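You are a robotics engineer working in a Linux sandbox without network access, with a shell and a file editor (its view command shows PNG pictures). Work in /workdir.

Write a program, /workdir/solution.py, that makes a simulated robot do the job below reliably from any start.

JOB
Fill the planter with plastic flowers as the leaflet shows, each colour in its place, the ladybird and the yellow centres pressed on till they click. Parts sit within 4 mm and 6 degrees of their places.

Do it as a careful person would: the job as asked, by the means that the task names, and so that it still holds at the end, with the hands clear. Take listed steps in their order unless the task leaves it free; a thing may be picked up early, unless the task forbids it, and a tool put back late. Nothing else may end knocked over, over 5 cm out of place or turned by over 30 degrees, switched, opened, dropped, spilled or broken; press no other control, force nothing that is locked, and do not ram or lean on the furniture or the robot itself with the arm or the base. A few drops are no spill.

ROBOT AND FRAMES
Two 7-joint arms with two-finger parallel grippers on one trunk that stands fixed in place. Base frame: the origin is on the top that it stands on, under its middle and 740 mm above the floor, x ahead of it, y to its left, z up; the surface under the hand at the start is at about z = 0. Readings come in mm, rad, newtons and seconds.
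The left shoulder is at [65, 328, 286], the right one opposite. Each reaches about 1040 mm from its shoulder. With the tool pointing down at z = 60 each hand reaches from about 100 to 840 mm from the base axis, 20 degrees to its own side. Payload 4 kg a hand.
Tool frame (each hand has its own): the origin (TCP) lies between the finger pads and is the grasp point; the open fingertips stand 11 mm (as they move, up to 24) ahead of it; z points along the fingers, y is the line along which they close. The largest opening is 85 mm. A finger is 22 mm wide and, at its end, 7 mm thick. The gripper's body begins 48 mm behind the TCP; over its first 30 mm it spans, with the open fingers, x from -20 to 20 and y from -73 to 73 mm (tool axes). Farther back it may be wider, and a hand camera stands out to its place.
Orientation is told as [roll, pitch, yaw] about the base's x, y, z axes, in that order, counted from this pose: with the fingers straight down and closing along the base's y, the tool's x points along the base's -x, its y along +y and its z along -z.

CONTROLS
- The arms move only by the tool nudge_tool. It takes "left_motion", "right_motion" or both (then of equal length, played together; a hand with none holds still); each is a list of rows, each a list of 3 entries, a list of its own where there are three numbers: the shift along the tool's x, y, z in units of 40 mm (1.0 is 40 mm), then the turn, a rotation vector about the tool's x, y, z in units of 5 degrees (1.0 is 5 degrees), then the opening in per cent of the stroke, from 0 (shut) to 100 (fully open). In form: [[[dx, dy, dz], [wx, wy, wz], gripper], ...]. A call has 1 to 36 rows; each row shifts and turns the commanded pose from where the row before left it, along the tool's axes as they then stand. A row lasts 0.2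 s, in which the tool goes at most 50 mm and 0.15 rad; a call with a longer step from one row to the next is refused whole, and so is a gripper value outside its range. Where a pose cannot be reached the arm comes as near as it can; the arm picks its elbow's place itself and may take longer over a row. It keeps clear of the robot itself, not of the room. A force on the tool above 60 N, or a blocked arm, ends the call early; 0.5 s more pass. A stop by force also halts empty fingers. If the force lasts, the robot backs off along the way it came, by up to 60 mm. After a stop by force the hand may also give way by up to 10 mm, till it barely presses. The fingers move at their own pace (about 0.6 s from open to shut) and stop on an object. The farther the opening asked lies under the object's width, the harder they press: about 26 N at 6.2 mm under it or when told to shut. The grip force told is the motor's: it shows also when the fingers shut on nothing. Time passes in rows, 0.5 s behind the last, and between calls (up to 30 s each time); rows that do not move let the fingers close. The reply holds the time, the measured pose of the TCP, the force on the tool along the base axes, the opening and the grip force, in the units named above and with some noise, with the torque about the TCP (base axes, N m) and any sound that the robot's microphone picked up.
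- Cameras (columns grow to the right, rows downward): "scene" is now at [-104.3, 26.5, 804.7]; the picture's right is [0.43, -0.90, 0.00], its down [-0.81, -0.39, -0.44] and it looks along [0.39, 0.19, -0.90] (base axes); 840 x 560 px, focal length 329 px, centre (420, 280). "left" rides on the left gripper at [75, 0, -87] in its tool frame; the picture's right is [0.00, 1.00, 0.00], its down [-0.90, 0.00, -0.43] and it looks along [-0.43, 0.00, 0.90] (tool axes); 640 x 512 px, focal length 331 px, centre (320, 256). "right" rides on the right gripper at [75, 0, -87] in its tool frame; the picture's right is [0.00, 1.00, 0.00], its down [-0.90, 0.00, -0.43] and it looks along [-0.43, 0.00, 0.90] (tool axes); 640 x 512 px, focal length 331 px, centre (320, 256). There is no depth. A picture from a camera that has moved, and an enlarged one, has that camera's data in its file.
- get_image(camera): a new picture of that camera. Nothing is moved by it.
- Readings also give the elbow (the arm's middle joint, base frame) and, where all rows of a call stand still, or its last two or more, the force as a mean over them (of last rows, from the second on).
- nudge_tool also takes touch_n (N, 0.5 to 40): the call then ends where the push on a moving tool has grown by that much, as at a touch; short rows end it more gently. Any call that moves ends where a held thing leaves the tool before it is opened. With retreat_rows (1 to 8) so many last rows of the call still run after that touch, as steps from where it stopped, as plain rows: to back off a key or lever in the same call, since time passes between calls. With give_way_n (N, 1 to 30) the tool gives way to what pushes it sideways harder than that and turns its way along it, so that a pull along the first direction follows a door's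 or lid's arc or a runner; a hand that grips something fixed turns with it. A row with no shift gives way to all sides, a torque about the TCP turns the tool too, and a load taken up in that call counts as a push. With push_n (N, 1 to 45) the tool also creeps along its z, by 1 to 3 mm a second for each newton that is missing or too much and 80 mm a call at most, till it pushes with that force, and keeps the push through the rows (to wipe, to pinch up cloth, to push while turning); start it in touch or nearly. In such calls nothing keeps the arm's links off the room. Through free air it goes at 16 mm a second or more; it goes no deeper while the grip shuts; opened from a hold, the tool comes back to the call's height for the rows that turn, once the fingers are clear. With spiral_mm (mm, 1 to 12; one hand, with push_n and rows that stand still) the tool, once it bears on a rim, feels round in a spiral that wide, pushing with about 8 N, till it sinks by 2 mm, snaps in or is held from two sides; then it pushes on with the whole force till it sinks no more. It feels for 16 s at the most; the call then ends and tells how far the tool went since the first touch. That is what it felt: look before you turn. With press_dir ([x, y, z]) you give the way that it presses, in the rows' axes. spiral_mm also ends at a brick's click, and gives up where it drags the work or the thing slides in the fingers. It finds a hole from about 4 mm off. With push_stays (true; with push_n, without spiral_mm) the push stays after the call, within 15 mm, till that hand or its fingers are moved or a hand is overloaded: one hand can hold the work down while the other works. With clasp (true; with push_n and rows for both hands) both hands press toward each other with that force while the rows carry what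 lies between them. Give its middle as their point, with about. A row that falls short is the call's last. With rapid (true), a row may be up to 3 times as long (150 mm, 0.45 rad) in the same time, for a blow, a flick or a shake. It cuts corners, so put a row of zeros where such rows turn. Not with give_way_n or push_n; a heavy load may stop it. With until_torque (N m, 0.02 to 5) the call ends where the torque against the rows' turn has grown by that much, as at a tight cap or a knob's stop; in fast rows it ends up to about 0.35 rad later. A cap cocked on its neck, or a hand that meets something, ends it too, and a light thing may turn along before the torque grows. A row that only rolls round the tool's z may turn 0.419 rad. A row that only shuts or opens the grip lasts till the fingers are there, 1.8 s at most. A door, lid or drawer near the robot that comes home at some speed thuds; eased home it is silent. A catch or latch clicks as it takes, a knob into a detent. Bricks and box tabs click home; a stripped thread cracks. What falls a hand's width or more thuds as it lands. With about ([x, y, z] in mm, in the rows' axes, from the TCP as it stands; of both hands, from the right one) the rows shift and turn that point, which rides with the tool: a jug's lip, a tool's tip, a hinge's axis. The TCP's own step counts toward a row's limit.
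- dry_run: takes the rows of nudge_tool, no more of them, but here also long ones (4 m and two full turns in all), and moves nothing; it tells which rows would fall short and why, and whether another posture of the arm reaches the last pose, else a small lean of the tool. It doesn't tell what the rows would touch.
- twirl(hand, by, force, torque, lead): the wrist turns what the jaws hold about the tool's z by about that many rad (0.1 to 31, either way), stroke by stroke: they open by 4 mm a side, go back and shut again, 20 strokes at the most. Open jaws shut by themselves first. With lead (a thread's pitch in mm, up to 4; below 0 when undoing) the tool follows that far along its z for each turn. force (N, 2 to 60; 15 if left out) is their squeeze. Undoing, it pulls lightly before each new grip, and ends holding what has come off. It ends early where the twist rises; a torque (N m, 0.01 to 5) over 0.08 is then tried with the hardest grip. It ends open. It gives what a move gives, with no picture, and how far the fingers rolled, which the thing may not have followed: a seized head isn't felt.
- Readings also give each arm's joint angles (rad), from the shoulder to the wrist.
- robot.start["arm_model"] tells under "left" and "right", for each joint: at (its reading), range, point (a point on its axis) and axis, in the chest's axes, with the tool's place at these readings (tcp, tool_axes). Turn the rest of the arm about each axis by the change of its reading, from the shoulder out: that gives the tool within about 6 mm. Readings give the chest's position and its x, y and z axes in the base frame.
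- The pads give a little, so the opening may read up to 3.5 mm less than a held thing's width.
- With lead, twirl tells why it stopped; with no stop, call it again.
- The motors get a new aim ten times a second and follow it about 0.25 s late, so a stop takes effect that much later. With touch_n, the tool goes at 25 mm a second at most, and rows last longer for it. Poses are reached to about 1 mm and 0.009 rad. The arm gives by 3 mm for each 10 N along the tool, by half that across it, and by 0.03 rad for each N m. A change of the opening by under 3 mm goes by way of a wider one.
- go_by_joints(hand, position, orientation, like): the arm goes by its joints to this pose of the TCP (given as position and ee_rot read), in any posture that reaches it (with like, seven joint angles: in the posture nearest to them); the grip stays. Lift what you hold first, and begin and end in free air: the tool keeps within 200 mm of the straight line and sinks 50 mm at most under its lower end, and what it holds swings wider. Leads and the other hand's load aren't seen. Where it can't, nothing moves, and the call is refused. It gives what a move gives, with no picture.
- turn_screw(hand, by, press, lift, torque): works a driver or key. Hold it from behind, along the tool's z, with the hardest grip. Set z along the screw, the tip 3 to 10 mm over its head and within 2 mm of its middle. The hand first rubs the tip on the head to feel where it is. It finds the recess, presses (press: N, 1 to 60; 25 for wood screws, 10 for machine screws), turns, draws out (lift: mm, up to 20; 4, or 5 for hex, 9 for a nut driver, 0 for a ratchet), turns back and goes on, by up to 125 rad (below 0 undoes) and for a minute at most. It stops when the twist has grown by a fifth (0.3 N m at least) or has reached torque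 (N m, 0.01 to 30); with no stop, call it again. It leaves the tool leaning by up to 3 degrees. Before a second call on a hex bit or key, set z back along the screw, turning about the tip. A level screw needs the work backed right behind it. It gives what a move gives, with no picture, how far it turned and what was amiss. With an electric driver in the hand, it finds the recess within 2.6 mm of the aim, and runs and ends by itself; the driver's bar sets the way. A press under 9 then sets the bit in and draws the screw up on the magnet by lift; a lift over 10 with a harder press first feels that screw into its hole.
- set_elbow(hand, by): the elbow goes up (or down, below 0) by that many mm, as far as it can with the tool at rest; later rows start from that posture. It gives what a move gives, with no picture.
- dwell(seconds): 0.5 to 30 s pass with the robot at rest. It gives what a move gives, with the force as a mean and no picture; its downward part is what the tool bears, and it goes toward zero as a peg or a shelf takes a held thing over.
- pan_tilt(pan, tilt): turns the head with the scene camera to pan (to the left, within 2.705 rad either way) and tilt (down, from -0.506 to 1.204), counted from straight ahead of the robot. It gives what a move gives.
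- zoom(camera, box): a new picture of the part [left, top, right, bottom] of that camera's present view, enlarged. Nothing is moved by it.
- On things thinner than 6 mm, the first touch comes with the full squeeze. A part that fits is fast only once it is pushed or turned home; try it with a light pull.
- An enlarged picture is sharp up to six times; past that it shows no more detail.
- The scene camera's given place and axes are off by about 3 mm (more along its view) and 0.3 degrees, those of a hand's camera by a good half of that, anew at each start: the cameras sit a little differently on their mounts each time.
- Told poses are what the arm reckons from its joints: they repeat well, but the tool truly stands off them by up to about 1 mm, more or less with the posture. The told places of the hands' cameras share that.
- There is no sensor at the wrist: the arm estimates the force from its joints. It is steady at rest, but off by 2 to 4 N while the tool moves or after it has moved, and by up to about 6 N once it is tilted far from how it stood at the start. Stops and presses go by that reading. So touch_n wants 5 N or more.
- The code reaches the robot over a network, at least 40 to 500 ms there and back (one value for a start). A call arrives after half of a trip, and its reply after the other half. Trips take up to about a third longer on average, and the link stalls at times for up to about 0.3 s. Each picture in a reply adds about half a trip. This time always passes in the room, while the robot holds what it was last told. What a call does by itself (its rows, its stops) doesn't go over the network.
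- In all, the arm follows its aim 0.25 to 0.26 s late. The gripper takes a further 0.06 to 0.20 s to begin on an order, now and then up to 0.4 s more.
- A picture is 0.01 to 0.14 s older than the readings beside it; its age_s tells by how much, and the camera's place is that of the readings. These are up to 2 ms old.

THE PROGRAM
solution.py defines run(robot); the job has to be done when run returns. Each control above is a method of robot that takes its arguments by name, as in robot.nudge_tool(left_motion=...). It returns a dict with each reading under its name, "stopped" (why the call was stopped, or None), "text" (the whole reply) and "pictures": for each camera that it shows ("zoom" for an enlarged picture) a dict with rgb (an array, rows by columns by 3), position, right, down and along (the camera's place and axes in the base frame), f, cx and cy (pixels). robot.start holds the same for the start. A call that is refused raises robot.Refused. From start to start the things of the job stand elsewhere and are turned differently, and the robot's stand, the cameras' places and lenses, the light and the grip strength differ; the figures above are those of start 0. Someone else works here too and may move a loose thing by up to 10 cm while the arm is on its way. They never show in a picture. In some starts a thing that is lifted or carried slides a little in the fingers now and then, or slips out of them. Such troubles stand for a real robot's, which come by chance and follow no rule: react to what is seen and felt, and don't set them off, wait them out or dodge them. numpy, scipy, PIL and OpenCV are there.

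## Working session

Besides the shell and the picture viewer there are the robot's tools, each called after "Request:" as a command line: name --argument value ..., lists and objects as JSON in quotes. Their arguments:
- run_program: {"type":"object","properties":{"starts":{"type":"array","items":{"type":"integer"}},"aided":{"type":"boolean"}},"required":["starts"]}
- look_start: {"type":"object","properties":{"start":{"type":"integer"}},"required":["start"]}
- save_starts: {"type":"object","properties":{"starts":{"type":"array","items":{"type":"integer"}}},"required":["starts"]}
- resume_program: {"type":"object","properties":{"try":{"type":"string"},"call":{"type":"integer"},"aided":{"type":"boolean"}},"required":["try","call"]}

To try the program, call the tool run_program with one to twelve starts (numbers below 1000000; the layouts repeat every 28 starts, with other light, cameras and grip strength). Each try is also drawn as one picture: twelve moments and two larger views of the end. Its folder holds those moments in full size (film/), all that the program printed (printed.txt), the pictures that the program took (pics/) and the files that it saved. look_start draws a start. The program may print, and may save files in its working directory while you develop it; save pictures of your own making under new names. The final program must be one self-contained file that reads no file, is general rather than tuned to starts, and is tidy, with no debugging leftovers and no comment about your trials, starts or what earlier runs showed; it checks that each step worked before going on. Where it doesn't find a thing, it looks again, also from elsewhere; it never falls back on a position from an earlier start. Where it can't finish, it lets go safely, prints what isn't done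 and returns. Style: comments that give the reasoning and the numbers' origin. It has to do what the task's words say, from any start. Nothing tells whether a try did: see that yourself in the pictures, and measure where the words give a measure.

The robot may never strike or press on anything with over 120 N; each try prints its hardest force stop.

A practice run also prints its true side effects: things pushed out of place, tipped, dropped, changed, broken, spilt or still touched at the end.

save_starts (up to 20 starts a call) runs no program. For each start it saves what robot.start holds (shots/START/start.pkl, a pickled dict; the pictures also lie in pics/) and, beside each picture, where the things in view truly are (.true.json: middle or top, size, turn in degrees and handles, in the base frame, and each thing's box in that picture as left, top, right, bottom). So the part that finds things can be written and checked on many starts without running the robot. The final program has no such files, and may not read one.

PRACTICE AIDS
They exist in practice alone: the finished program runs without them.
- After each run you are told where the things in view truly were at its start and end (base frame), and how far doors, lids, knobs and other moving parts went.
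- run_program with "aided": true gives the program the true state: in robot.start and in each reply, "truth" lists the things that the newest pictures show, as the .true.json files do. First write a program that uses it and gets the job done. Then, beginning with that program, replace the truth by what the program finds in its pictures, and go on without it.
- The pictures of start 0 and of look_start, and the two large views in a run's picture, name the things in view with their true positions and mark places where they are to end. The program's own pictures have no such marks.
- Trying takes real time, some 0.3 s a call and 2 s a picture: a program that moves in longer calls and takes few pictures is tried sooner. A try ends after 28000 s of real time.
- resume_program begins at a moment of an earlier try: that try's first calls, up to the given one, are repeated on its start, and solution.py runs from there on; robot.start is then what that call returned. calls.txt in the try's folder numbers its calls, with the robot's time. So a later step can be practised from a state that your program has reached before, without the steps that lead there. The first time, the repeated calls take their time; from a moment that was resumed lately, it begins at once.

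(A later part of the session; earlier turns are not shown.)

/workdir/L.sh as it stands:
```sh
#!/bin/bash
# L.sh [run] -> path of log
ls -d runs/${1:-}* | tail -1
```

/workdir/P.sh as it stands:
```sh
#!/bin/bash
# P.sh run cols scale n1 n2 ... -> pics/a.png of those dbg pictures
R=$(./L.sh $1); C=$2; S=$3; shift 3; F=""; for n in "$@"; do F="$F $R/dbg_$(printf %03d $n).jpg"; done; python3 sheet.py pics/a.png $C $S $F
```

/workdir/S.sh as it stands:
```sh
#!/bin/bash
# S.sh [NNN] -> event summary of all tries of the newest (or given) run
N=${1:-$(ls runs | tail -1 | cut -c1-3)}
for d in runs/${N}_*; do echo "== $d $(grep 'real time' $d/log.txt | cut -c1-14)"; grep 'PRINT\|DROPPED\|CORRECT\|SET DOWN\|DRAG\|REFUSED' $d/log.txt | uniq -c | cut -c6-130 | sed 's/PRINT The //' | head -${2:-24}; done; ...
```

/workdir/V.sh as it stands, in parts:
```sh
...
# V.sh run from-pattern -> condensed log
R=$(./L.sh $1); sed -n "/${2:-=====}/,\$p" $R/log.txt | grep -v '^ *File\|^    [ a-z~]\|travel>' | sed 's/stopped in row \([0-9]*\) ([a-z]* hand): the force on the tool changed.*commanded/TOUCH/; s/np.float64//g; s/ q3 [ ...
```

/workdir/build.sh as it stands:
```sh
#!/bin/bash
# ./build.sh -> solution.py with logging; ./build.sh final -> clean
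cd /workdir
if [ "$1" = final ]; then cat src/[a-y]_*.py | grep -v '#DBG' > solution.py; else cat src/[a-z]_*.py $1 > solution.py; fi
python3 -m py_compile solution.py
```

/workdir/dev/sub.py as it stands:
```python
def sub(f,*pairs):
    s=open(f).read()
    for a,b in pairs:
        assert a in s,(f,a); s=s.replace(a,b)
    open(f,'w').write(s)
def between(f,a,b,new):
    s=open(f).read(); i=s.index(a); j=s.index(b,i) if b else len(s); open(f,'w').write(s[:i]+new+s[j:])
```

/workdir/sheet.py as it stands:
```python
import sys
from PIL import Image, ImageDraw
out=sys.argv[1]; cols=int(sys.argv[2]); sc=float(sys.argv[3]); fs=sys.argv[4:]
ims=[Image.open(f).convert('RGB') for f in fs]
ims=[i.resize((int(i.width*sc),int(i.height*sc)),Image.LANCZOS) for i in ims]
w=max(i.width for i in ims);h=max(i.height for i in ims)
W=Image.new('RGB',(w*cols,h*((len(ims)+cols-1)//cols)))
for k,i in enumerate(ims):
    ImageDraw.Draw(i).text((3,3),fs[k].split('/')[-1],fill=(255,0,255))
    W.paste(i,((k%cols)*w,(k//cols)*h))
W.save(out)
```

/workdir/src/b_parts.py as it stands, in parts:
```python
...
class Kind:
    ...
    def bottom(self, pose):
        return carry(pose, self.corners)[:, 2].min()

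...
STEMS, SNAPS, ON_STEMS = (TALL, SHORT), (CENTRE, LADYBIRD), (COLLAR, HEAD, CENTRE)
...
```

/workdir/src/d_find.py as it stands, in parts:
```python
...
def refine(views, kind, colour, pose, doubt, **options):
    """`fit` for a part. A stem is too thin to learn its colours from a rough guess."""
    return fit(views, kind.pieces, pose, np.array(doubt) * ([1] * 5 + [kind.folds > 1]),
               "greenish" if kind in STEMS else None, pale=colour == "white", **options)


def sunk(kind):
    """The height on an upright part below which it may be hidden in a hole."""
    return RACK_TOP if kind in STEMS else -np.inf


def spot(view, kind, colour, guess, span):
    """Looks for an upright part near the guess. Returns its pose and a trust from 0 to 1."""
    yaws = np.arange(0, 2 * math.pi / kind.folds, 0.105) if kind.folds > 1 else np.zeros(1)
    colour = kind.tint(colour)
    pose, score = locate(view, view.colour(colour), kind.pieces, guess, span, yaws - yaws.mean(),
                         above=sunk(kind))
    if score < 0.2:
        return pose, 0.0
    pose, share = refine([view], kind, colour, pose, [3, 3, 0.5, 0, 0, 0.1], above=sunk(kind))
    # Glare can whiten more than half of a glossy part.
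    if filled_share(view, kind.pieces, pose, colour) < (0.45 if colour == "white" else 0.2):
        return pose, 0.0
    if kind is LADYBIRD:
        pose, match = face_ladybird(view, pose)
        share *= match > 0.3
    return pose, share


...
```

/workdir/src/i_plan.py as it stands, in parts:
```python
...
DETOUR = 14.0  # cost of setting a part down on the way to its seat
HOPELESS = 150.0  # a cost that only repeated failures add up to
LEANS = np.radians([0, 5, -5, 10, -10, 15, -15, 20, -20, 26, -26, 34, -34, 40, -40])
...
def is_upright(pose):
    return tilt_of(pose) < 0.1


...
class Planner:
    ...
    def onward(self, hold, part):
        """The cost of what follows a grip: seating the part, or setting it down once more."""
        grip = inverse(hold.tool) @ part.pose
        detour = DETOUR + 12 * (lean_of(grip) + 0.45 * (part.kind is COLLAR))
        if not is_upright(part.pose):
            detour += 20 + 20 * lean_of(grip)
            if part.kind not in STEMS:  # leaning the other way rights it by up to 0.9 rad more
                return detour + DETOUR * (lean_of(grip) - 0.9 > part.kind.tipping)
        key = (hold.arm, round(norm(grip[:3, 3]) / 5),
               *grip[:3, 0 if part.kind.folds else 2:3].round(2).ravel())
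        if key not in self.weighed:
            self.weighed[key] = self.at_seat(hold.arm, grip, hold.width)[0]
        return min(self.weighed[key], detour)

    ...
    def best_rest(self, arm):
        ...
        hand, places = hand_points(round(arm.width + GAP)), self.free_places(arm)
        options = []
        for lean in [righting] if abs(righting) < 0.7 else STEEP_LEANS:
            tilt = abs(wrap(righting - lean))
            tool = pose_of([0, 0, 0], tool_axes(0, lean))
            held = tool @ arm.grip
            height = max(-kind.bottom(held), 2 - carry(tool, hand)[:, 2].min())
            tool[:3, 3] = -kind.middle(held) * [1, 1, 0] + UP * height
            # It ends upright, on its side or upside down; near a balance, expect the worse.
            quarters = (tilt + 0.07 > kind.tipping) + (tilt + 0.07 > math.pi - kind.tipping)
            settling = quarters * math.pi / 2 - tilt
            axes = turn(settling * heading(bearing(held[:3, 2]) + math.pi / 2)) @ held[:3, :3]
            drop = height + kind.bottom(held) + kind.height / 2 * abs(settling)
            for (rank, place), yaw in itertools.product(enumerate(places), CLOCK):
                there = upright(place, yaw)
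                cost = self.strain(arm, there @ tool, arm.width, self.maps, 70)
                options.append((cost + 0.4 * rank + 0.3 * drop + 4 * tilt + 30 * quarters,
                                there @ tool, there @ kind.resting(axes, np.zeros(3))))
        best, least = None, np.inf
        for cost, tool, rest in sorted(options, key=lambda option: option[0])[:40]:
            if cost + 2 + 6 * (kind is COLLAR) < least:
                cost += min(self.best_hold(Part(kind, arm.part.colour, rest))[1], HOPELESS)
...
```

```bash
cd /workdir && awk '/===== teal leaf collar of flower 1 1/{f=1} /===== teal leaf collar of flower 3/{exit} f' runs/027_start38/log.txt | grep -v '^  \. \|^#\|^grip' | cut -c1-130; echo; grep -A40 '===== teal leaf collar of flower [35] [2-4]' runs/027_start29/log.txt | grep 'placed leaf' | cut -c1-120; awk '/===== yellow centre of flower 2 1/{f=1} /===== orange/{exit} f' runs/027_start29/log.txt | grep 'examine\|=====\|choose\|SET\|hold\|PRINT' | grep -v '^  \. '| cut -c1-120 | uniq -f1
```

```text
===== teal leaf collar of flower 1 1 cpu 47 real 358
choose right [-48.   0.] cost 19.4
===== teal leaf collar of flower 1 2 cpu 49 real 373
SET DOWN [228.01 307.99   0.02] yaw 60.3 tilt 0.1 [-15.  -0.]
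choose right [-15.   0.] cost 19.4
===== teal leaf collar of flower 1 3 cpu 53 real 394
SET DOWN [228.01 307.99   0.02] yaw 60.0 tilt 0.1 [-15.   0.]
choose right [-15.   0.] cost 19.4
===== teal leaf collar of flower 1 4 cpu 56 real 412
SET DOWN [228. 308.   0.] yaw 60.0 tilt 0.0 [-15.  -0.]
choose right [-15.   0.] cost 19.4
===== teal leaf collar of flower 1 5 cpu 60 real 429
SET DOWN [227.99 308.01   0.02] yaw 60.0 tilt 0.1 [-15.   0.]
choose right [-15.   0.] cost 19.4
===== teal leaf collar of flower 1 6 cpu 63 real 448
SET DOWN [227.98 308.01   0.04] yaw 60.0 tilt 0.2 [-15.   0.]
choose right [-15.   0.] cost 19.5
===== teal leaf collar of flower 1 7 cpu 66 real 465
SET DOWN [323.98 307.96   0.06] yaw 150.0 tilt 0.3 [83.  0.]
choose right [97. 34.] cost 16.6
   in hand [0.15 0.08 0.27] yaw 0.1 tilt 0.0 slid 0.5 share 1.00 19.9
   in hand [ 0.15 -0.01 -0.19] yaw 0.1 tilt 0.0 slid 0.5 share 0.97 19.9
lowered: short 66.9  touch [0.5 0.3]
lowered: short -0.2   [0.  0.3]
   off [ 0.17 -0.26 -0.42] yaw -0.0 tilt 0.0 trust 1.00

#235 placed leaf collar [382.15 155.08  69.99] yaw -84.8 tilt 0.0 share 0.29
#238 placed leaf collar [391.96 159.64  69.97] yaw -81.2 tilt 0.0 share 0.43
#241 placed leaf collar [387.65 157.72  69.9 ] yaw -68.4 tilt 0.0 share 1.00
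#244 placed leaf collar [427.65  45.5   70.01] yaw -82.8 tilt 0.0 share 0.28
#247 placed leaf collar [439.73  47.76  69.96] yaw -84.9 tilt 0.0 share 0.26
#250 placed leaf collar [431.38  45.45  69.88] yaw -68.7 tilt 0.0 share 0.99
===== yellow centre of flower 2 1 cpu 62 real 531
choose right [-2.  0.] cost 0.5
#126 hold centre [152.05  78.27   0.17] yaw 0.1 tilt 0.0 share 0.95
#127 hold centre [395.35 169.2  183.13] yaw -8.6 tilt 0.0 share 0.41
PRINT The yellow centre of flower 2: it is no longer between the pads.
===== yellow centre of flower 2 2 cpu 65 real 557
SET DOWN [259.99 132.     0.02] yaw 15.1 tilt 0.1 [23.  0.]
#128 examine centre [260.   132.     6.52] yaw 0.0 tilt 0.0 share 0.00
PRINT The yellow centre of flower 2: it is no longer where it was seen.
===== yellow centre of flower 2 3 cpu 69 real 579
#131 examine centre [ 95.16 141.52   8.99] yaw -50.7 tilt 90.0 share 1.00
choose right [-112.  -40.] cost 64.9
#133 hold centre [ 95.44 141.44   8.68] yaw 121.8 tilt 90.0 share 0.94
===== yellow centre of flower 2 4 cpu 74 real 614
SET DOWN [260. 132.   0.] yaw 119.9 tilt 0.0 [81. 45.]
#134 examine centre [274.73 109.91  12.99] yaw -176.8 tilt 180.0 share 1.00
choose right [-106.   52.] cost 123.6
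#136 hold centre [274.18 110.65  15.5 ] yaw -176.7 tilt 179.4 share 0.97
===== yellow centre of flower 2 5 cpu 80 real 676
SET DOWN [297.63  32.75   8.97] yaw -120.0 tilt 90.0 [-76. -15.]
#137 examine centre [284.26  41.73  12.99] yaw -179.0 tilt 180.0 share 1.00
choose right [-123.   67.] cost 117.1
#139 hold centre [282.88  42.78  14.96] yaw -179.0 tilt 179.6 share 0.97
===== yellow centre of flower 2 6 cpu 87 real 719
SET DOWN [327.27  -1.62   9.  ] yaw -149.8 tilt 90.0 [-99. -15.]
#140 examine centre [326.38  -4.49   8.99] yaw 120.3 tilt 90.0 share 1.00
choose right [-139.   67.] cost 55.9
#142 hold centre [325.8   -4.03   9.47] yaw 119.8 tilt 88.7 share 0.82
===== yellow centre of flower 2 7 cpu 94 real 760
SET DOWN [292.01  52.01   0.02] yaw -59.8 tilt 0.1 [ 48. -23.]
#143 examine centre [294.71  46.93   0.01] yaw -0.5 tilt 0.0 share 1.00
choose left [5. 0.] cost 0.5
#147 hold centre [294.96  47.31  -0.02] yaw -0.6 tilt 0.0 share 0.97
#148 hold centre [358.92 266.27 181.8 ] yaw 21.7 tilt 0.2 share 0.97
#151 hold centre [366.28 213.81 121.11] yaw 21.3 tilt 0.1 share 1.00
```

```bash
cd /workdir && ./P.sh 027_start29 4 0.55 127 133 134 139 235 238 241 244
```

```text
(no output)
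```

View /workdir/pics/a.png

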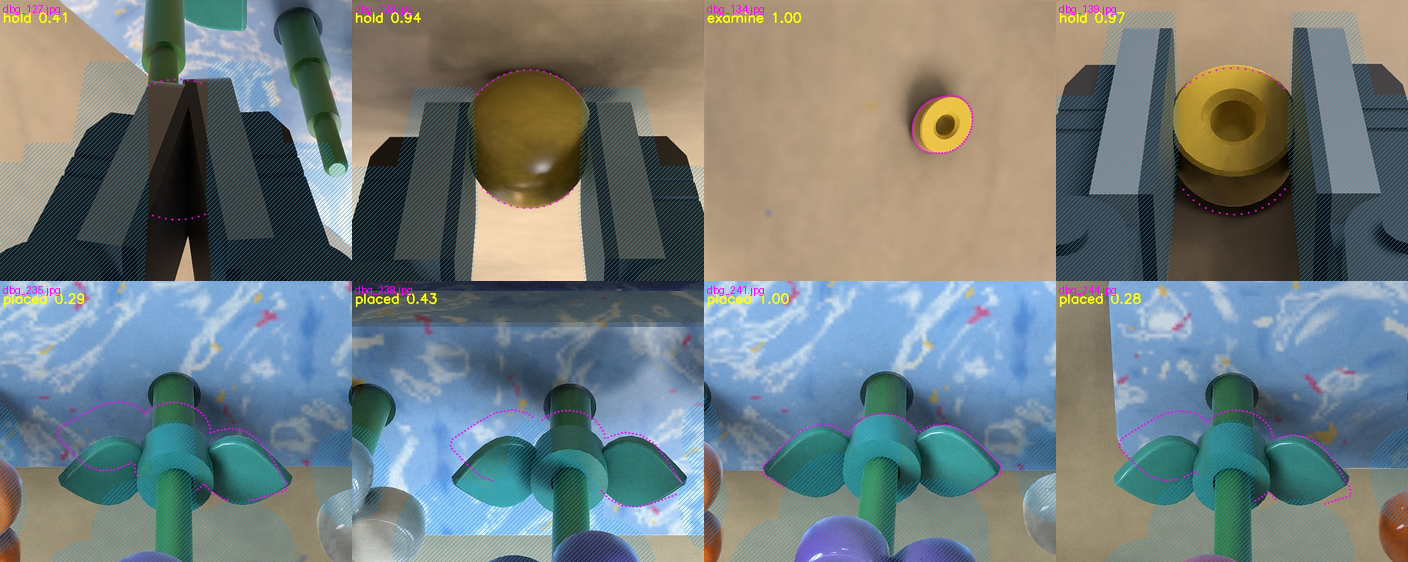

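```bash
cd /workdir && cat > /tmp/e8.py <<'EOF'
exec(open('/workdir/dev/sub.py').read())
sub('src/d_find.py',
('''    if score < 0.2:
        return pose, 0.0
    pose, share = refine([view], kind, colour, pose, [3, 3, 0.5, 0, 0, 0.1], above=sunk(kind))
''','''    # Against a background of much the same hue, the guess itself may be the better start.
    fits = []
    for start in [pose, guess] if score > 0.2 else [guess]:
        if not fits or fits[0][1] < 0.8:
            fits.append(refine([view], kind, colour, start, [3, 3, 0.5, 0, 0, 0.1], above=sunk(kind)))
    pose, share = max(fits, key=lambda result: result[1])
'''))
sub('src/i_plan.py',
('''            # It ends upright, on its side or upside down; near a balance, expect the worse.
            quarters = (tilt + 0.07 > kind.tipping) + (tilt + 0.07 > math.pi - kind.tipping)
''','''            # It ends upright, on its side or, from 100 degrees on, on its rounded top.
            quarters = (tilt + 0.07 > kind.tipping) + (tilt > 1.75 and kind not in STEMS)
'''),
('''            drop = height + kind.bottom(held) + kind.height / 2 * abs(settling)
''','''            drop = height + kind.bottom(held) + (kind.height / 2 + 40 * quarters) * abs(settling)
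'''),
('''        if not is_upright(part.pose):
            detour += 20''','''        if is_upright(part.pose):  # a detour that has not helped is not worth repeating
            detour += DETOUR * np.clip(self.seat.attempts - 1, 0, 3)
        else:
            detour += 20'''),
('HOPELESS = 150.0','HOPELESS = 250.0'))
EOF
python3 /tmp/e8.py && ./build.sh && awk '/===== yellow centre of flower 2 4/{f=1} /#134/{exit} f' runs/027_start29/log.txt | cut -c1-170 | head -14
```

```text
===== yellow centre of flower 2 4 cpu 74 real 614
SET DOWN [260. 132.   0.] yaw 119.9 tilt 0.0 [81. 45.]
  . r 760.1 attempt>unload>travel>follow>swing [97.4, 125.1, 57.5] [0.002, -0.353, 2.457] F [0.1, -0.3, 1.2] w 17.3 39.9 q3 -0.009  
  . r 763.0 attempt>unload>travel>follow>swing [103.5, 131.9, 57.0] [0.002, 0.004, 2.663] F [-0.2, -1.2, 2.9] w 17.3 40.0 q3 0.017  
  . r 773.3 attempt>unload>travel>follow>swing [268.8, 116.9, 57.7] [0.002, -0.002, -0.597] F [0.7, 2.0, 1.7] w 17.3 40.8 q3 -0.042  
  . r 776.1 attempt>unload>travel>follow>swing [257.5, 112.1, 57.7] [0.004, 0.393, -0.822] F [-0.6, 0.5, 1.2] w 17.3 39.8 q3 -0.049  
  . r 779.0 attempt>unload>travel>follow>swing [269.1, 116.3, 57.2] [-0.004, 0.791, -1.047] F [-1.9, 2.4, 1.8] w 17.3 39.7 q3 -0.028  
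  . r 779.9 unload>travel>move [269.2, 116.7, 46.3] [-0.004, 0.791, -1.047] F [0.2, 2.3, 3.1] w 17.3 39.5 q3 -0.035  
  . r 782.3 work_through>attempt>unload [268.9, 117.1, 26.5] [-0.004, 0.789, -1.047] F [1.6, 2.0, 1.3] w 17.3 39.4 q3 -0.047  
  . r 783.3 unload>release>set_opening>rest [268.9, 117.0, 26.6] [-0.004, 0.789, -1.047] F [1.4, 1.9, 0.1] w 26.2 0.1 q3 -0.047  
  . r 785.1 attempt>unload>move [268.4, 117.0, 86.5] [-0.004, 0.789, -1.047] F [-0.8, -0.5, -0.4] w 26.2 0.2 q3 -0.028  
  . r 787.1 travel>follow>move [268.6, 117.4, 115.8] [-0.004, 0.789, -1.047] F [-0.1, 2.2, -0.2] w 26.2 0.0 q3 -0.017  
  . r 790.0 examine>hover>travel>follow>swing [257.0, 112.0, 115.1] [-0.002, 0.398, -0.817] F [-0.8, 0.9, 1.0] w 26.2 0.0 q3 -0.047  
  . r 792.4 examine>hover>travel>follow>swing [268.4, 117.2, 115.6] [-0.002, -0.002, -0.592] F [0.6, -0.6, 1.1] w 26.2 0.1 q3 -0.03  
```

Request:
run_program --starts '[30,28]' --aided true

```text
start 30: the program ran to its end; ended at 1171 s after 749 calls; force stops 0; side effects: none; picture: runs/028_start30/film.png
truly, at the start (base frame, mm): marbled planter middle [250.0, 10.0, 24.0], turned -90.0 degrees; tall stem middle [390.0, -290.0, 78.0], turned -83.0 degrees; flower head middle [419.0, 195.0, 6.0], turned -175.0 degrees; leaf collar middle [373.0, -94.0, 7.0], turned 104.0 degrees; short stem middle [402.0, -382.0, 58.0], turned -83.0 degrees; flower head middle [141.0, 21.0, 6.0], turned 166.0 degrees; tall stem middle [396.0, -336.0, 78.0], turned -83.0 degrees; flower head middle [334.0, 202.0, 6.0], turned -103.0 degrees; leaf collar middle [393.0, 122.0, 7.0], turned 22.0 degrees; short stem middle [384.0, -245.0, 58.0], turned -83.0 degrees; flower head middle [175.0, 265.0, 6.0], turned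 -153.0 degrees; tall stem middle [408.0, -427.0, 78.0], turned -83.0 degrees; flower head middle [404.0, 393.0, 6.0], turned 117.0 degrees; leaf collar middle [227.0, 357.0, 7.0], turned 172.0 degrees; flower centre middle [216.0, -181.0, 7.0], turned 34.0 degrees; flower centre middle [250.0, -255.0, 7.0], turned -118.0 degrees
truly, at the end (base frame, mm): marbled planter middle [250.0, 11.0, 24.0], turned -90.0 degrees; tall stem middle [261.0, 131.0, 84.0], turned 23.0 degrees; flower head middle [259.0, 133.0, 143.0], turned 126.0 degrees; leaf collar middle [260.0, 131.0, 77.0], turned 90.0 degrees; short stem middle [260.0, -49.0, 64.0], turned 6.0 degrees; flower head middle [258.0, 73.0, 103.0], turned 126.0 degrees; tall stem middle [260.0, 11.0, 84.0], turned -22.0 degrees; flower head middle [258.0, 10.0, 143.0], turned -163.0 degrees; leaf collar middle [260.0, 11.0, 77.0], turned 90.0 degrees; short stem middle [260.0, 71.0, 64.0], turned -23.0 degrees; flower head middle [262.0, -49.0, 103.0], turned -19.0 degrees; tall stem middle [260.0, -109.0, 84.0], turned -22.0 degrees; flower head middle [261.0, -107.0, 143.0], turned 54.0 degrees; leaf collar middle [260.0, -109.0, 77.0], turned 90.0 degrees; flower centre middle [260.0, 71.0, 116.0], turned 94.0 degrees; flower centre middle [260.0, 11.0, 156.0], turned -58.0 degrees
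The planter is finished.

start 28: the program ran to its end; ended at 2044 s after 1258 calls; force stops 0; side effects: none; picture: runs/028_start28/film.png
truly, at the start (base frame, mm): marbled planter middle [239.0, 92.0, 24.0], turned -23.0 degrees; tall stem middle [463.0, -140.0, 78.0], turned -92.0 degrees; flower head middle [627.0, 429.0, 6.0], turned -151.0 degrees; leaf collar middle [364.0, 353.0, 7.0], turned -108.0 degrees; short stem middle [460.0, -232.0, 58.0], turned -92.0 degrees; flower head middle [529.0, 434.0, 6.0], turned -12.0 degrees; tall stem middle [462.0, -186.0, 78.0], turned -92.0 degrees; leaf collar middle [296.0, 226.0, 7.0], turned -14.0 degrees; short stem middle [465.0, -94.0, 58.0], turned -92.0 degrees; flower head middle [233.0, 316.0, 6.0], turned -125.0 degrees; tall stem middle [459.0, -278.0, 78.0], turned -92.0 degrees; flower head middle [535.0, 583.0, 6.0], turned -75.0 degrees; leaf collar middle [313.0, 553.0, 7.0], turned 134.0 degrees; flower centre middle [213.0, -179.0, 7.0], turned -85.0 degrees; flower centre middle [242.0, -112.0, 7.0], turned 142.0 degrees; flower centre middle [94.0, -72.0, 7.0], turned 117.0 degrees
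truly, at the end (base frame, mm): marbled planter middle [239.0, 92.0, 24.0], turned -23.0 degrees; tall stem middle [132.0, 148.0, 84.0], turned 65.0 degrees; flower head middle [134.0, 148.0, 143.0], turned -23.0 degrees; leaf collar middle [243.0, 101.0, 77.0], turned -23.0 degrees; short stem middle [298.0, 77.0, 64.0], turned -100.0 degrees; flower head middle [186.0, 124.0, 103.0], turned -168.0 degrees; tall stem middle [243.0, 101.0, 84.0], turned -25.0 degrees; flower head middle [167.0, 467.0, 6.0], turned 166.0 degrees; leaf collar middle [132.0, 148.0, 77.0], turned -23.0 degrees; short stem middle [188.0, 125.0, 64.0], turned 96.0 degrees; flower head middle [296.0, 76.0, 103.0], turned -167.0 degrees; tall stem middle [353.0, 54.0, 84.0], turned -39.0 degrees; flower head middle [535.0, 583.0, 6.0], turned -75.0 degrees; leaf collar middle [353.0, 54.0, 77.0], turned -23.0 degrees; flower centre middle [213.0, -179.0, 7.0], turned -85.0 degrees; flower centre middle [298.0, 77.0, 116.0], turned 135.0 degrees
Not done: purple head of flower 3, yellow centre of flower 3, pink head of flower 5, yello
```

```bash
cd /workdir && ./S.sh
```

```text
== runs/028_start28 real time 1954
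 1 yellow centre of flower 4: it is no longer where it was seen.
 1 purple head of flower 3: it is no longer where it was seen.
13 purple head of flower 3: it is nowhere to be seen.
 1 PRINT Not done: purple head of flower 3, yellow centre of flower 3, pink head of flower 5, yellow centre of flower 5
== runs/028_start30 real time 1026
 1 planter is finished.
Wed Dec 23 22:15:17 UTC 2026
```

```bash
cd /workdir && grep 'purple head' runs/028_start28/log.txt | head -2; awk '/===== purple head of flower 3 1/{f=1} /===== purple head of flower 3 4/{exit} f' runs/028_start28/log.txt | grep -v '^  \. ' | sed 's/np.float64//g' | cut -c1-130 | head -60
```

```text
#66 scan purple head [ 212.61 -516.99    0.28] yaw -3.0 tilt 0.0 share 0.00
#75 scan purple head [ 255.46 -813.04   -0.03] yaw -28.4 tilt 0.0 share 0.63
===== purple head of flower 3 1 cpu 102 real 908
#162 sight head [ 253.05 -811.14   -0.  ] yaw -27.5 tilt 0.0 share 0.00
#163 scan lost head [ 244.84 -797.19    7.  ] yaw 0.0 tilt 0.0 share 0.00
#164 scan purple head [ 245.87 -797.53   -0.01] yaw -8.7 tilt 0.0 share 0.00
PRINT The purple head of flower 3: it is no longer where it was seen.
===== purple head of flower 3 2 cpu 104 real 926
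#165 scan lost head [ 229.82 -504.89    7.  ] yaw 0.0 tilt 0.0 share 0.00
#166 scan purple head [ 225.11 -503.35   -0.08] yaw 1.1 tilt 0.0 share 0.00
lookout right [  89.61 -748.85  340.  ]
#167 scan lost head [ 248.65 -799.22    7.  ] yaw 0.0 tilt 0.0 share 0.00
#168 scan lost head [ 230.34 -489.02    7.  ] yaw 0.0 tilt 0.0 share 0.00
#169 scan lost head [ 557.  -644.4    7. ] yaw 0.0 tilt 0.0 share 0.00
#170 scan lost head [ 589.3  -487.28    7.  ] yaw 0.0 tilt 0.0 share 0.00
#171 scan purple head [ 248.38 -799.58   -0.  ] yaw 1.1 tilt 0.0 share 0.00
#172 scan purple head [ 228.95 -487.96    0.01] yaw 1.4 tilt 0.0 share 0.00
lookout right [ 100.93 -908.45  340.  ]
#173 scan lost head [ 248.74 -796.12    7.  ] yaw 0.0 tilt 0.0 share 0.00
#174 scan lost head [ 230.62 -483.44    7.  ] yaw 0.0 tilt 0.0 share 0.00
#175 scan lost head [ 558.84 -628.32    7.  ] yaw 0.0 tilt 0.0 share 0.00
#176 scan purple head [ 248.54 -798.57   -0.01] yaw -5.5 tilt 0.0 share 0.00
#177 scan purple head [ 227.77 -483.13   -0.  ] yaw -3.0 tilt 0.0 share 0.00
lookout right [ 200.38 -548.68  340.  ]
#178 scan lost head [ 226.45 -495.27    7.  ] yaw 0.0 tilt 0.0 share 0.00
#179 scan lost head [ 552.3  -512.99    7.  ] yaw 0.0 tilt 0.0 share 0.00
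#180 scan lost head [ 570.85 -516.25    7.  ] yaw 0.0 tilt 0.0 share 0.00
#181 scan purple head [ 225.39 -494.56    0.01] yaw 0.2 tilt 0.0 share 0.00
lookout right [ 373.28 -817.95  340.  ]
#182 scan lost head [ 243.34 -797.97    7.  ] yaw 0.0 tilt 0.0 share 0.00
#183 scan lost head [ 220.93 -487.7     7.  ] yaw 0.0 tilt 0.0 share 0.00
#184 scan lost head [ 686.14 -544.36    7.  ] yaw 0.0 tilt 0.0 share 0.00
#185 scan purple head [ 245.12 -797.06   -0.01] yaw 1.9 tilt 0.0 share 0.00
#186 scan purple head [ 220.67 -485.45    0.07] yaw -1.1 tilt 0.0 share 0.00
lookout right [ 568.9  -607.97  340.  ]
#187 scan lost head [ 241.12 -801.46    7.  ] yaw 0.0 tilt 0.0 share 0.00
#188 scan lost head [ 215.03 -494.45    7.  ] yaw 0.0 tilt 0.0 share 0.00
#189 scan lost head [ 584.72 -448.52    7.  ] yaw 0.0 tilt 0.0 share 0.00
#190 scan lost head [ 615.66 -475.49    7.  ] yaw 0.0 tilt 0.0 share 0.00
#191 scan purple head [ 239.74 -800.26    0.02] yaw 1.2 tilt 0.0 share 0.04
#192 scan purple head [ 214.29 -492.73    0.01] yaw 0.9 tilt 0.0 share 0.00
lookout right [ -48.3  -566.32  340.  ]
#193 scan lost head [ 249.9 -801.9    7. ] yaw 0.0 tilt 0.0 share 0.00
#194 scan lost head [ 235.6  -495.31    7.  ] yaw 0.0 tilt 0.0 share 0.00
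#195 scan purple head [ 250.16 -798.83   -0.02] yaw 1.0 tilt 0.0 share 0.21
#196 scan purple head [ 234.67 -494.79   -0.02] yaw 10.9 tilt 0.0 share 0.00
lookout right [ 288.07 -454.55  340.  ]
#197 scan lost head [ 245.56 -801.97    7.  ] yaw 0.0 tilt 0.0 share 0.00
#198 scan lost head [ 222.39 -498.68    7.  ] yaw 0.0 tilt 0.0 share 0.00
#199 scan purple head [ 243.87 -801.51    0.  ] yaw -1.5 tilt 0.0 share 0.00
#200 scan purple head [ 222.17 -497.84    0.  ] yaw 0.2 tilt 0.0 share 0.00
lookout right [ 286.83 -683.32  340.  ]
#201 scan lost head [ 244.55 -800.49    7.  ] yaw 0.0 tilt 0.0 share 0.00
#202 scan lost head [ 223.17 -491.77    7.  ] yaw 0.0 tilt 0.0 share 0.00
#203 scan lost head [ 536.79 -651.04    7.  ] yaw 0.0 tilt 0.0 share 0.00
#204 scan purple head [ 244.32 -799.9    -0.  ] yaw 0.1 tilt 0.0 share 0.00
#205 scan purple head [ 222.51 -490.77    0.04] yaw 1.9 tilt 0.0 share 0.00
lookout right [-181.47 -857.29  340.  ]
#206 scan lost head [ 251.75 -798.08    7.  ] yaw 0.0 tilt 0.0 share 0.00
#207 scan lost head [ 240.6  -485.11    7.  ] yaw 0.0 tilt 0.0 share 0.00
#208 scan purple head [ 257.7  -793.74    0.19] yaw -0.6 tilt 0.0 share 0.06
#209 scan purple head [ 236.69 -485.65   -0.12] yaw 3.1 tilt 0.0 share 0.00
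```

```bash
cd /workdir && wc -l src/*.py && cat src/h_scout.py
```

```text
   114 src/a_kit.py
   143 src/b_parts.py
   243 src/c_vision.py
   276 src/d_find.py
   258 src/e_arm.py
   132 src/f_table.py
   150 src/g_pilot.py
   310 src/h_scout.py
   227 src/i_plan.py
   398 src/j_job.py
    44 src/z_debug.py
  2295 total
# ---------------------------------------------------------------- looking about

class Scout:
    """Keeps what is known of the table up to date."""

    def __init__(self, robot, pilot):
        self.robot, self.pilot, self.table = robot, pilot, pilot.table
        self.scene = Camera(robot, "scene")
        self.ahead = 0.7 * robot.start["head pan, tilt"][0]  # the head begins facing the work
        self.doubted = []  # places where a part seemed to be, but was not when seen from close by
        self.lost = {}  # for each sort and colour of which a part went astray, where that was

    def look(self, camera, points=None, margin=0.0):
        view = camera.whole() if points is None else camera.enlarged(points, margin)
        view.balance(self.table.bare)
        return view

    def overviews(self):
        """Pictures of the scene camera in several directions, with the arms out of the way."""
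        for arm in self.pilot.arms:
            self.pilot.park(arm)
        for pan, tilt in [(0, 1.1), (0.5, 1.0), (-0.5, 1.0), (0, 0.8)]:
            self.robot.pan_tilt(pan=self.ahead + pan, tilt=tilt)
            yield self.look(self.scene)

    def vantages(self, centre=None):
        """Cameras and their pictures for a search. After the scene camera, the hands look down
        from all over the table, first where most has been hidden."""
        table = self.table
        for whole in self.overviews():
            yield self.scene, whole
        places = np.array([place for place in table.ground[::4, ::4].reshape(-1, 3)
                           if table.holds(place, 15)])
        likely = 1.1 - pick(table.bare_mask(whole), whole.project(places))
        kit = 300 * heading(self.ahead)
        if table.leaflet is not None:  # the kit is laid out in front of its leaflet
            x, y, _ = carry(inverse(table.leaflet), places).T
            likely *= (x < -40) | (np.abs(y - LEAFLET_MIDDLE) > 215)
            kit = carry(table.leaflet, [-320, LEAFLET_MIDDLE, 0])
        centre = kit if centre is None else centre
        likely *= np.exp(-np.sum((places - centre) ** 2, axis=1) / 400 ** 2)
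        lookouts = [(arm, arm.from_polar(azimuth, radius, 340.0, 0.0, 0.0))
                    for arm in self.pilot.arms for azimuth in np.arange(-2.0, 2.1, 0.5)
                    for radius in (260.0, 420.0, 580.0)]
        lookouts = [(arm, tool, np.hypot(*(places - tool[:3, 3])[:, :2].T) < 170)
                    for arm, tool in lookouts
                    if tool[1, 3] * arm.shoulder[1] > 0 and norm(tool[:2, 3]) > 200]
        for _ in range(14):
            arm, tool, covered = lookouts.pop(np.argmax([likely[c].sum() for _, _, c in lookouts]))
            log('lookout', arm.name, tool[:3, 3])  #DBG
            try:
                self.pilot.travel(arm, tool, descend=False)
            except Setback:
                continue
            likely[covered] *= 0.25
            arm.set_opening(STROKE)
            yield arm, self.look(arm)

    def clear_view(self):
        """Gets the arms out of the way, having seen where the table ends at the walls."""
        self.pilot.draw_in()
        for pan, tilt in [(self.ahead, 1.1), (-1.1, 0.85)]:
            self.robot.pan_tilt(pan=pan, tilt=tilt)
            self.table.carve(self.look(self.scene))
        log('corner', self.table.corner(), self.table.edge.min(axis=0), self.table.edge.max(axis=0))  #DBG
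        self.pilot.park_both()

    def survey(self):
        """Finds the planter, the leaflet and the loose parts."""
        table, planter = self.table, None
        for camera, whole in self.vantages():
            table.carve(whole)
            for guess in planter_guesses(whole):
                if planter is None and table.holds(guess[:3, 3]):
                    close = self.look(camera, carry(guess, PLANTER[0]), 40)
                    planter = planter_by_holes(close, guess)
            # The leaflet is sought where something small and blue is printed or lies.
            prints = [whole.on_level(pixels.mean(axis=0), DOT_HEIGHT)
                      for pixels in blobs(planter_blue(whole), 40)]
            prints = [place for place in prints if table.holds(place)]
            while prints and table.leaflet is None:
                place = min(prints, key=lambda p: norm(p - 620 * heading(self.ahead)))
                prints = [other for other in prints if norm(other - place) > 70]
                reading = read_leaflet(self.look(camera, place, 150))
                if reading:
                    table.leaflet, table.seats = reading[0], seats_in_order(reading[1])
            if planter is not None and table.leaflet is not None:
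                table.planter = planter
                return self.scan(camera, whole)
        raise Setback("the planter or its leaflet is nowhere to be seen")

    def missing(self, kind, colour):
        """Whether more seats wait for such a part than parts are known."""
        wanted = [seat for seat in self.table.seats if not seat.filled]
        count = Counter((seat.kind, seat.colour) for seat in wanted)
        count.subtract((part.kind, part.colour) for part in self.table.parts)
        return count[kind, colour] > 0

    def believable(self, place):
        return (self.table.holds(place)
                and sum(norm((other - place)[:2]) < 15 for other in self.doubted) < 2)

    def hide_known(self, view, but=()):
        """Blanks out the parts that are accounted for."""
        for pieces, pose in self.table.bodies(but):
            if pieces is not RACK and pieces is not PLANTER:
                view.hidden = view.hidden | view.cover(pieces, pose, 4)
        return view

    def scan(self, camera, whole):
        """Adds the missing parts that this picture shows, and maps what else is in it."""
        table, hidden = self.table, whole.hidden
        whole.hidden = hidden | whole.cover(LEAFLET, table.leaflet)
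        if any(self.missing(kind, "green") for kind in STEMS):
            self.scan_for_stems(camera, self.hide_known(whole))
        for sort in dict.fromkeys((seat.kind, seat.colour) for seat in table.seats):
            if self.missing(*sort) and sort in self.lost:
                self.scan_for_lost(camera, self.hide_known(whole), *sort)
            if self.missing(*sort) and sort[0] not in STEMS:
                self.scan_for_upright(camera, self.hide_known(whole), *sort)
        whole.hidden = hidden
        table.carve(whole)

    def scan_for_stems(self, camera, whole):
        for place in filter(self.believable, standing_stems(whole)):
            close = self.look(camera, [place + UP * 30, place + UP * TALL.height], 22)
            kind, pose, trust = spot_stem(close, place)
            log_fit('scan', close, kind, pose, trust)  #DBG
            # Seen along its length, a stem that lies on the table looks much like one that stands.
            astray = self.table.rack is not None and not self.table.floor(place)
            if trust > kind.trust + 0.2 * astray:
                self.table.enter(Part(kind, "green", pose))

    def scan_for_upright(self, camera, whole, kind, colour):
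        table = self.table
        for place in self.patches(whole, colour, 0.6 * min(kind.radius, 15), 2 * kind.radius + 20):
            if not table.floor(place) and all(norm(p.middle() - place) > 15 for p in table.parts):
                close = self.look(camera, place, kind.radius + 20)
                pose, trust = spot(close, kind, colour, upright(place * [1, 1, 0]), 12)
                log_fit('scan ' + colour, close, kind, pose, trust)  #DBG
                if trust > kind.trust:
                    table.enter(Part(kind, colour, pose, fallen=(kind, colour) in self.lost))

    def scan_for_lost(self, camera, whole, kind, colour):
        places = self.patches(whole, kind.tint(colour), 20 if colour == "white" else 4,
                              2.6 * kind.size + 20)
        for place in sorted(places, key=lambda p: norm(p - self.lost[kind, colour]))[:4]:
            close = self.hide_known(self.look(camera, place, 1.6 * kind.size + 15))
            pose, trust = spot_fallen([close], kind, colour, place, self.table.floor)
            log_fit('scan lost', close, kind, pose, trust)  #DBG
            if trust > kind.trust:
                return self.table.enter(Part(kind, colour, pose, fallen=True))

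    def patches(self, view, colour, narrowest, longest):
        """The middles of patches of a colour and size on the table or on the kit."""
        mask = cv2.morphologyEx(view.colour(colour), cv2.MORPH_OPEN, disc(1))
        for pixels in blobs(cv2.morphologyEx(mask, cv2.MORPH_CLOSE, disc(1)), 8):
            points = view.on_level(pixels, PLANTER_TOP + 7.0)
            if not self.table.floor(points.mean(axis=0)):
                points = view.on_level(pixels, 7.0)
            middle, sides, _ = cv2.minAreaRect(points[:, :2].astype(np.float32))
            place = np.array([*middle, points[0, 2]])
            if min(sides) > narrowest and max(sides) < longest and self.believable(place):
                yield place

    def known(self, seat):
        parts = [part for part in self.table.parts
                 if part.kind is seat.kind and part.colour == seat.colour]
        return min(parts, default=None, key=lambda part: apart(part.pose, self.table.planter)
                   + 1000 * (len(part.failed) - part.fallen))

    def find(self, seat):
        """A part for the seat. One that has gone astray is sought first, since it may lie in
        the way of what is still to be built."""
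        sort = seat.kind, seat.colour
        vantages = self.vantages(self.lost.get(sort))
        while not self.known(seat) or (sort in self.lost and self.missing(*sort)):
            vantage = next(vantages, None)
            if vantage is None:
                self.doubted.clear()
                break
            self.scan(*vantage)
        if not self.known(seat):
            self.lost.setdefault(sort, self.table.planter[:3, 3])
            raise Setback("it is nowhere to be seen")
        return self.known(seat)

    def lose(self, part):
        self.lost[part.kind, part.colour] = part.middle()

    def forget(self, arm, part):
        """The part is not where it was thought to be: looks round for it from where the hand is."""
        self.table.parts.remove(part)
        self.doubted.append(part.middle())
        self.lose(part)
        self.scan(arm, self.look(arm))
        raise Setback("it is no longer where it was seen")

    def sight(self, arm, part, span):
        """Measures an upright part again from where the hand is."""
        view = self.look(arm, carry(part.pose, part.kind.corners), span + 6)
        pose, trust = spot(view, part.kind, part.colour, part.pose, span)
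        log_fit('sight', view, part.kind, pose, trust)  #DBG
        if trust < part.kind.trust:
            self.forget(arm, part)
        part.pose = pose
        return view

    def examine(self, arm, part):
        """Finds out how a fallen part lies, by looking at it from two sides."""
        kind, views = part.kind, []
        yaw = bearing(part.middle() - arm.shoulder) + math.pi
        if apart(part.pose, self.table.planter) < 200:  # across the row, the stems hide least
            across = heading(yaw_of(self.table.planter) + math.pi / 2)
        else:
            across = heading(yaw + math.pi / 2)
        for side in (-1, 1):
            self.pilot.hover(arm, part.middle() + 45 * heading(yaw) + side * 70 * across, yaw,
                             100 + kind.size)
            arm.set_opening(STROKE)
            views.append(self.hide_known(self.look(arm, part.middle(), kind.size + 40), [part]))
        areas = [view.colour(kind.tint(part.colour)).mean() for view in views]
        views = [view for view, area in zip(views, areas) if area >= 0.3 * max(areas)]  # not hidden
        pose, trust = spot_fallen(views, kind, part.colour, part.middle(), self.table.floor)
        for view in views: log_fit('examine', view, kind, pose, trust)  #DBG
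        if trust < part.kind.trust:
            self.forget(arm, part)
        part.pose = pose

    def match_planter(self, view):
        """Updates the planter's pose if the view shows it. A part of its outline fits in many
        places, so it counts as moved only if it fits clearly better elsewhere."""
        table, hidden = self.table, view.hidden

        def fitted(guess):
            for seat in table.seats:
                if seat.filled:
                    view.hidden = view.hidden | view.cover(seat.kind.pieces, guess @ seat.place, 4)
            # A camera that is 3 mm off along its view sees so large a thing 2 mm too wide.
            result = fit([view], PLANTER_FACE, guess, [3, 3, 0, 0, 0, 0.05], reach=9.0,
                         spacing=3.0, slack=1.8)
            log_fit('planter', view, PLANTER_FACE, *result)  #DBG
            view.hidden = hidden
            return result

        pose, share = fitted(table.planter)
        if share < 0.93:
            moved = fitted(locate(view, planter_blue(view), PLANTER_FACE, table.planter, 115,
                                  np.arange(-12, 13) * 0.05, grain=6.0)[0])
            if moved[1] > share + 0.07:
                pose, share = moved
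        if share > TRUST:
            table.planter = pose
        return share > TRUST

    def track_planter(self, arm):
        """Follows the planter: it is light, and someone may have moved it."""
        view = self.look(arm)
        if arm.part:
            view.hide(arm.part.kind.pieces, view.tool @ arm.grip)
        if not self.match_planter(view):
            found = any(self.match_planter(whole) for whole in self.overviews())
            raise Setback("the planter " + ("has been moved" if found else "is out of sight"))
        self.table.carve(view)

    def calibrate(self, arm, retry):
        """Finds how the hand camera sits on its mount. The planter's holes are viewed from
        two heights and from opposite sides; only the true mount makes all views agree."""
        table = self.table
        ground = table.heights(margins=[20])[20]
        options = []
        for hole, yaw in itertools.product(HOLES, np.arange(0, math.pi, 0.26)):
            x, y, _ = carry(table.planter, hole)
            tools = [pose_of([x, y, z], tool_axes(yaw_of(table.planter) + yaw + side))
                     for z, side in [(210, 0), (110, 0), (110, math.pi), (210, math.pi)]]
            if all(arm.reaches(tool) and intrusion(ground, carry(tool, hand_points(STROKE))) < -15
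                   for tool in tools):
                options.append((abs(hole[0]) / 100 + abs(math.cos(yaw)), tools))
        if not options:
            return  # too far away to work on the planter; it can still fetch things
        sightings = []
        options.sort(key=lambda option: option[0])
        for tool in options[3 * retry % len(options)][1]:
            self.pilot.travel(arm, tool)
            self.track_planter(arm)
            holes = [hole for hole in HOLES if apart(table.planter @ upright(hole), tool) < 135]
            if len(holes) < 2:
                raise Setback("the planter has been moved")
            view = self.look(arm, carry(table.planter, holes), 20)
            for hole in holes:
                place = spot_dark(view, HOLE, carry(table.planter, hole), 9)
                if place is not None:
                    sightings.append((view, hole, view.project(place), view.scale(place)))

        def misfit(guess):
            planter = table.planter @ upright([*guess[6:8], 0], guess[8])
            gaps = [guess[:6] * [0.05, 0.05, 0.05, 30, 30, 30]]  # mounts are within 2 mm, 0.2 deg
            for view, hole, pixel, scale in sightings:
                view.remount(guess[:6])
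                gaps.append((view.project(carry(planter, hole)) - pixel) / scale)
            return np.concatenate(gaps)

        result = least_squares(misfit, np.zeros(9), loss="soft_l1", f_scale=0.3)
        log('calibrated', arm.name, result.x.round(4).tolist(), len(sightings), result.fun.std())  #DBG
        if len({id(sighting[0]) for sighting in sightings}) < 4 or result.fun.std() > 0.35:
            raise Setback("the views of the planter do not agree")
        arm.mount, arm.calibrated = result.x[:6], True
        table.planter = table.planter @ upright([*result.x[6:8], 0], result.x[8])
```

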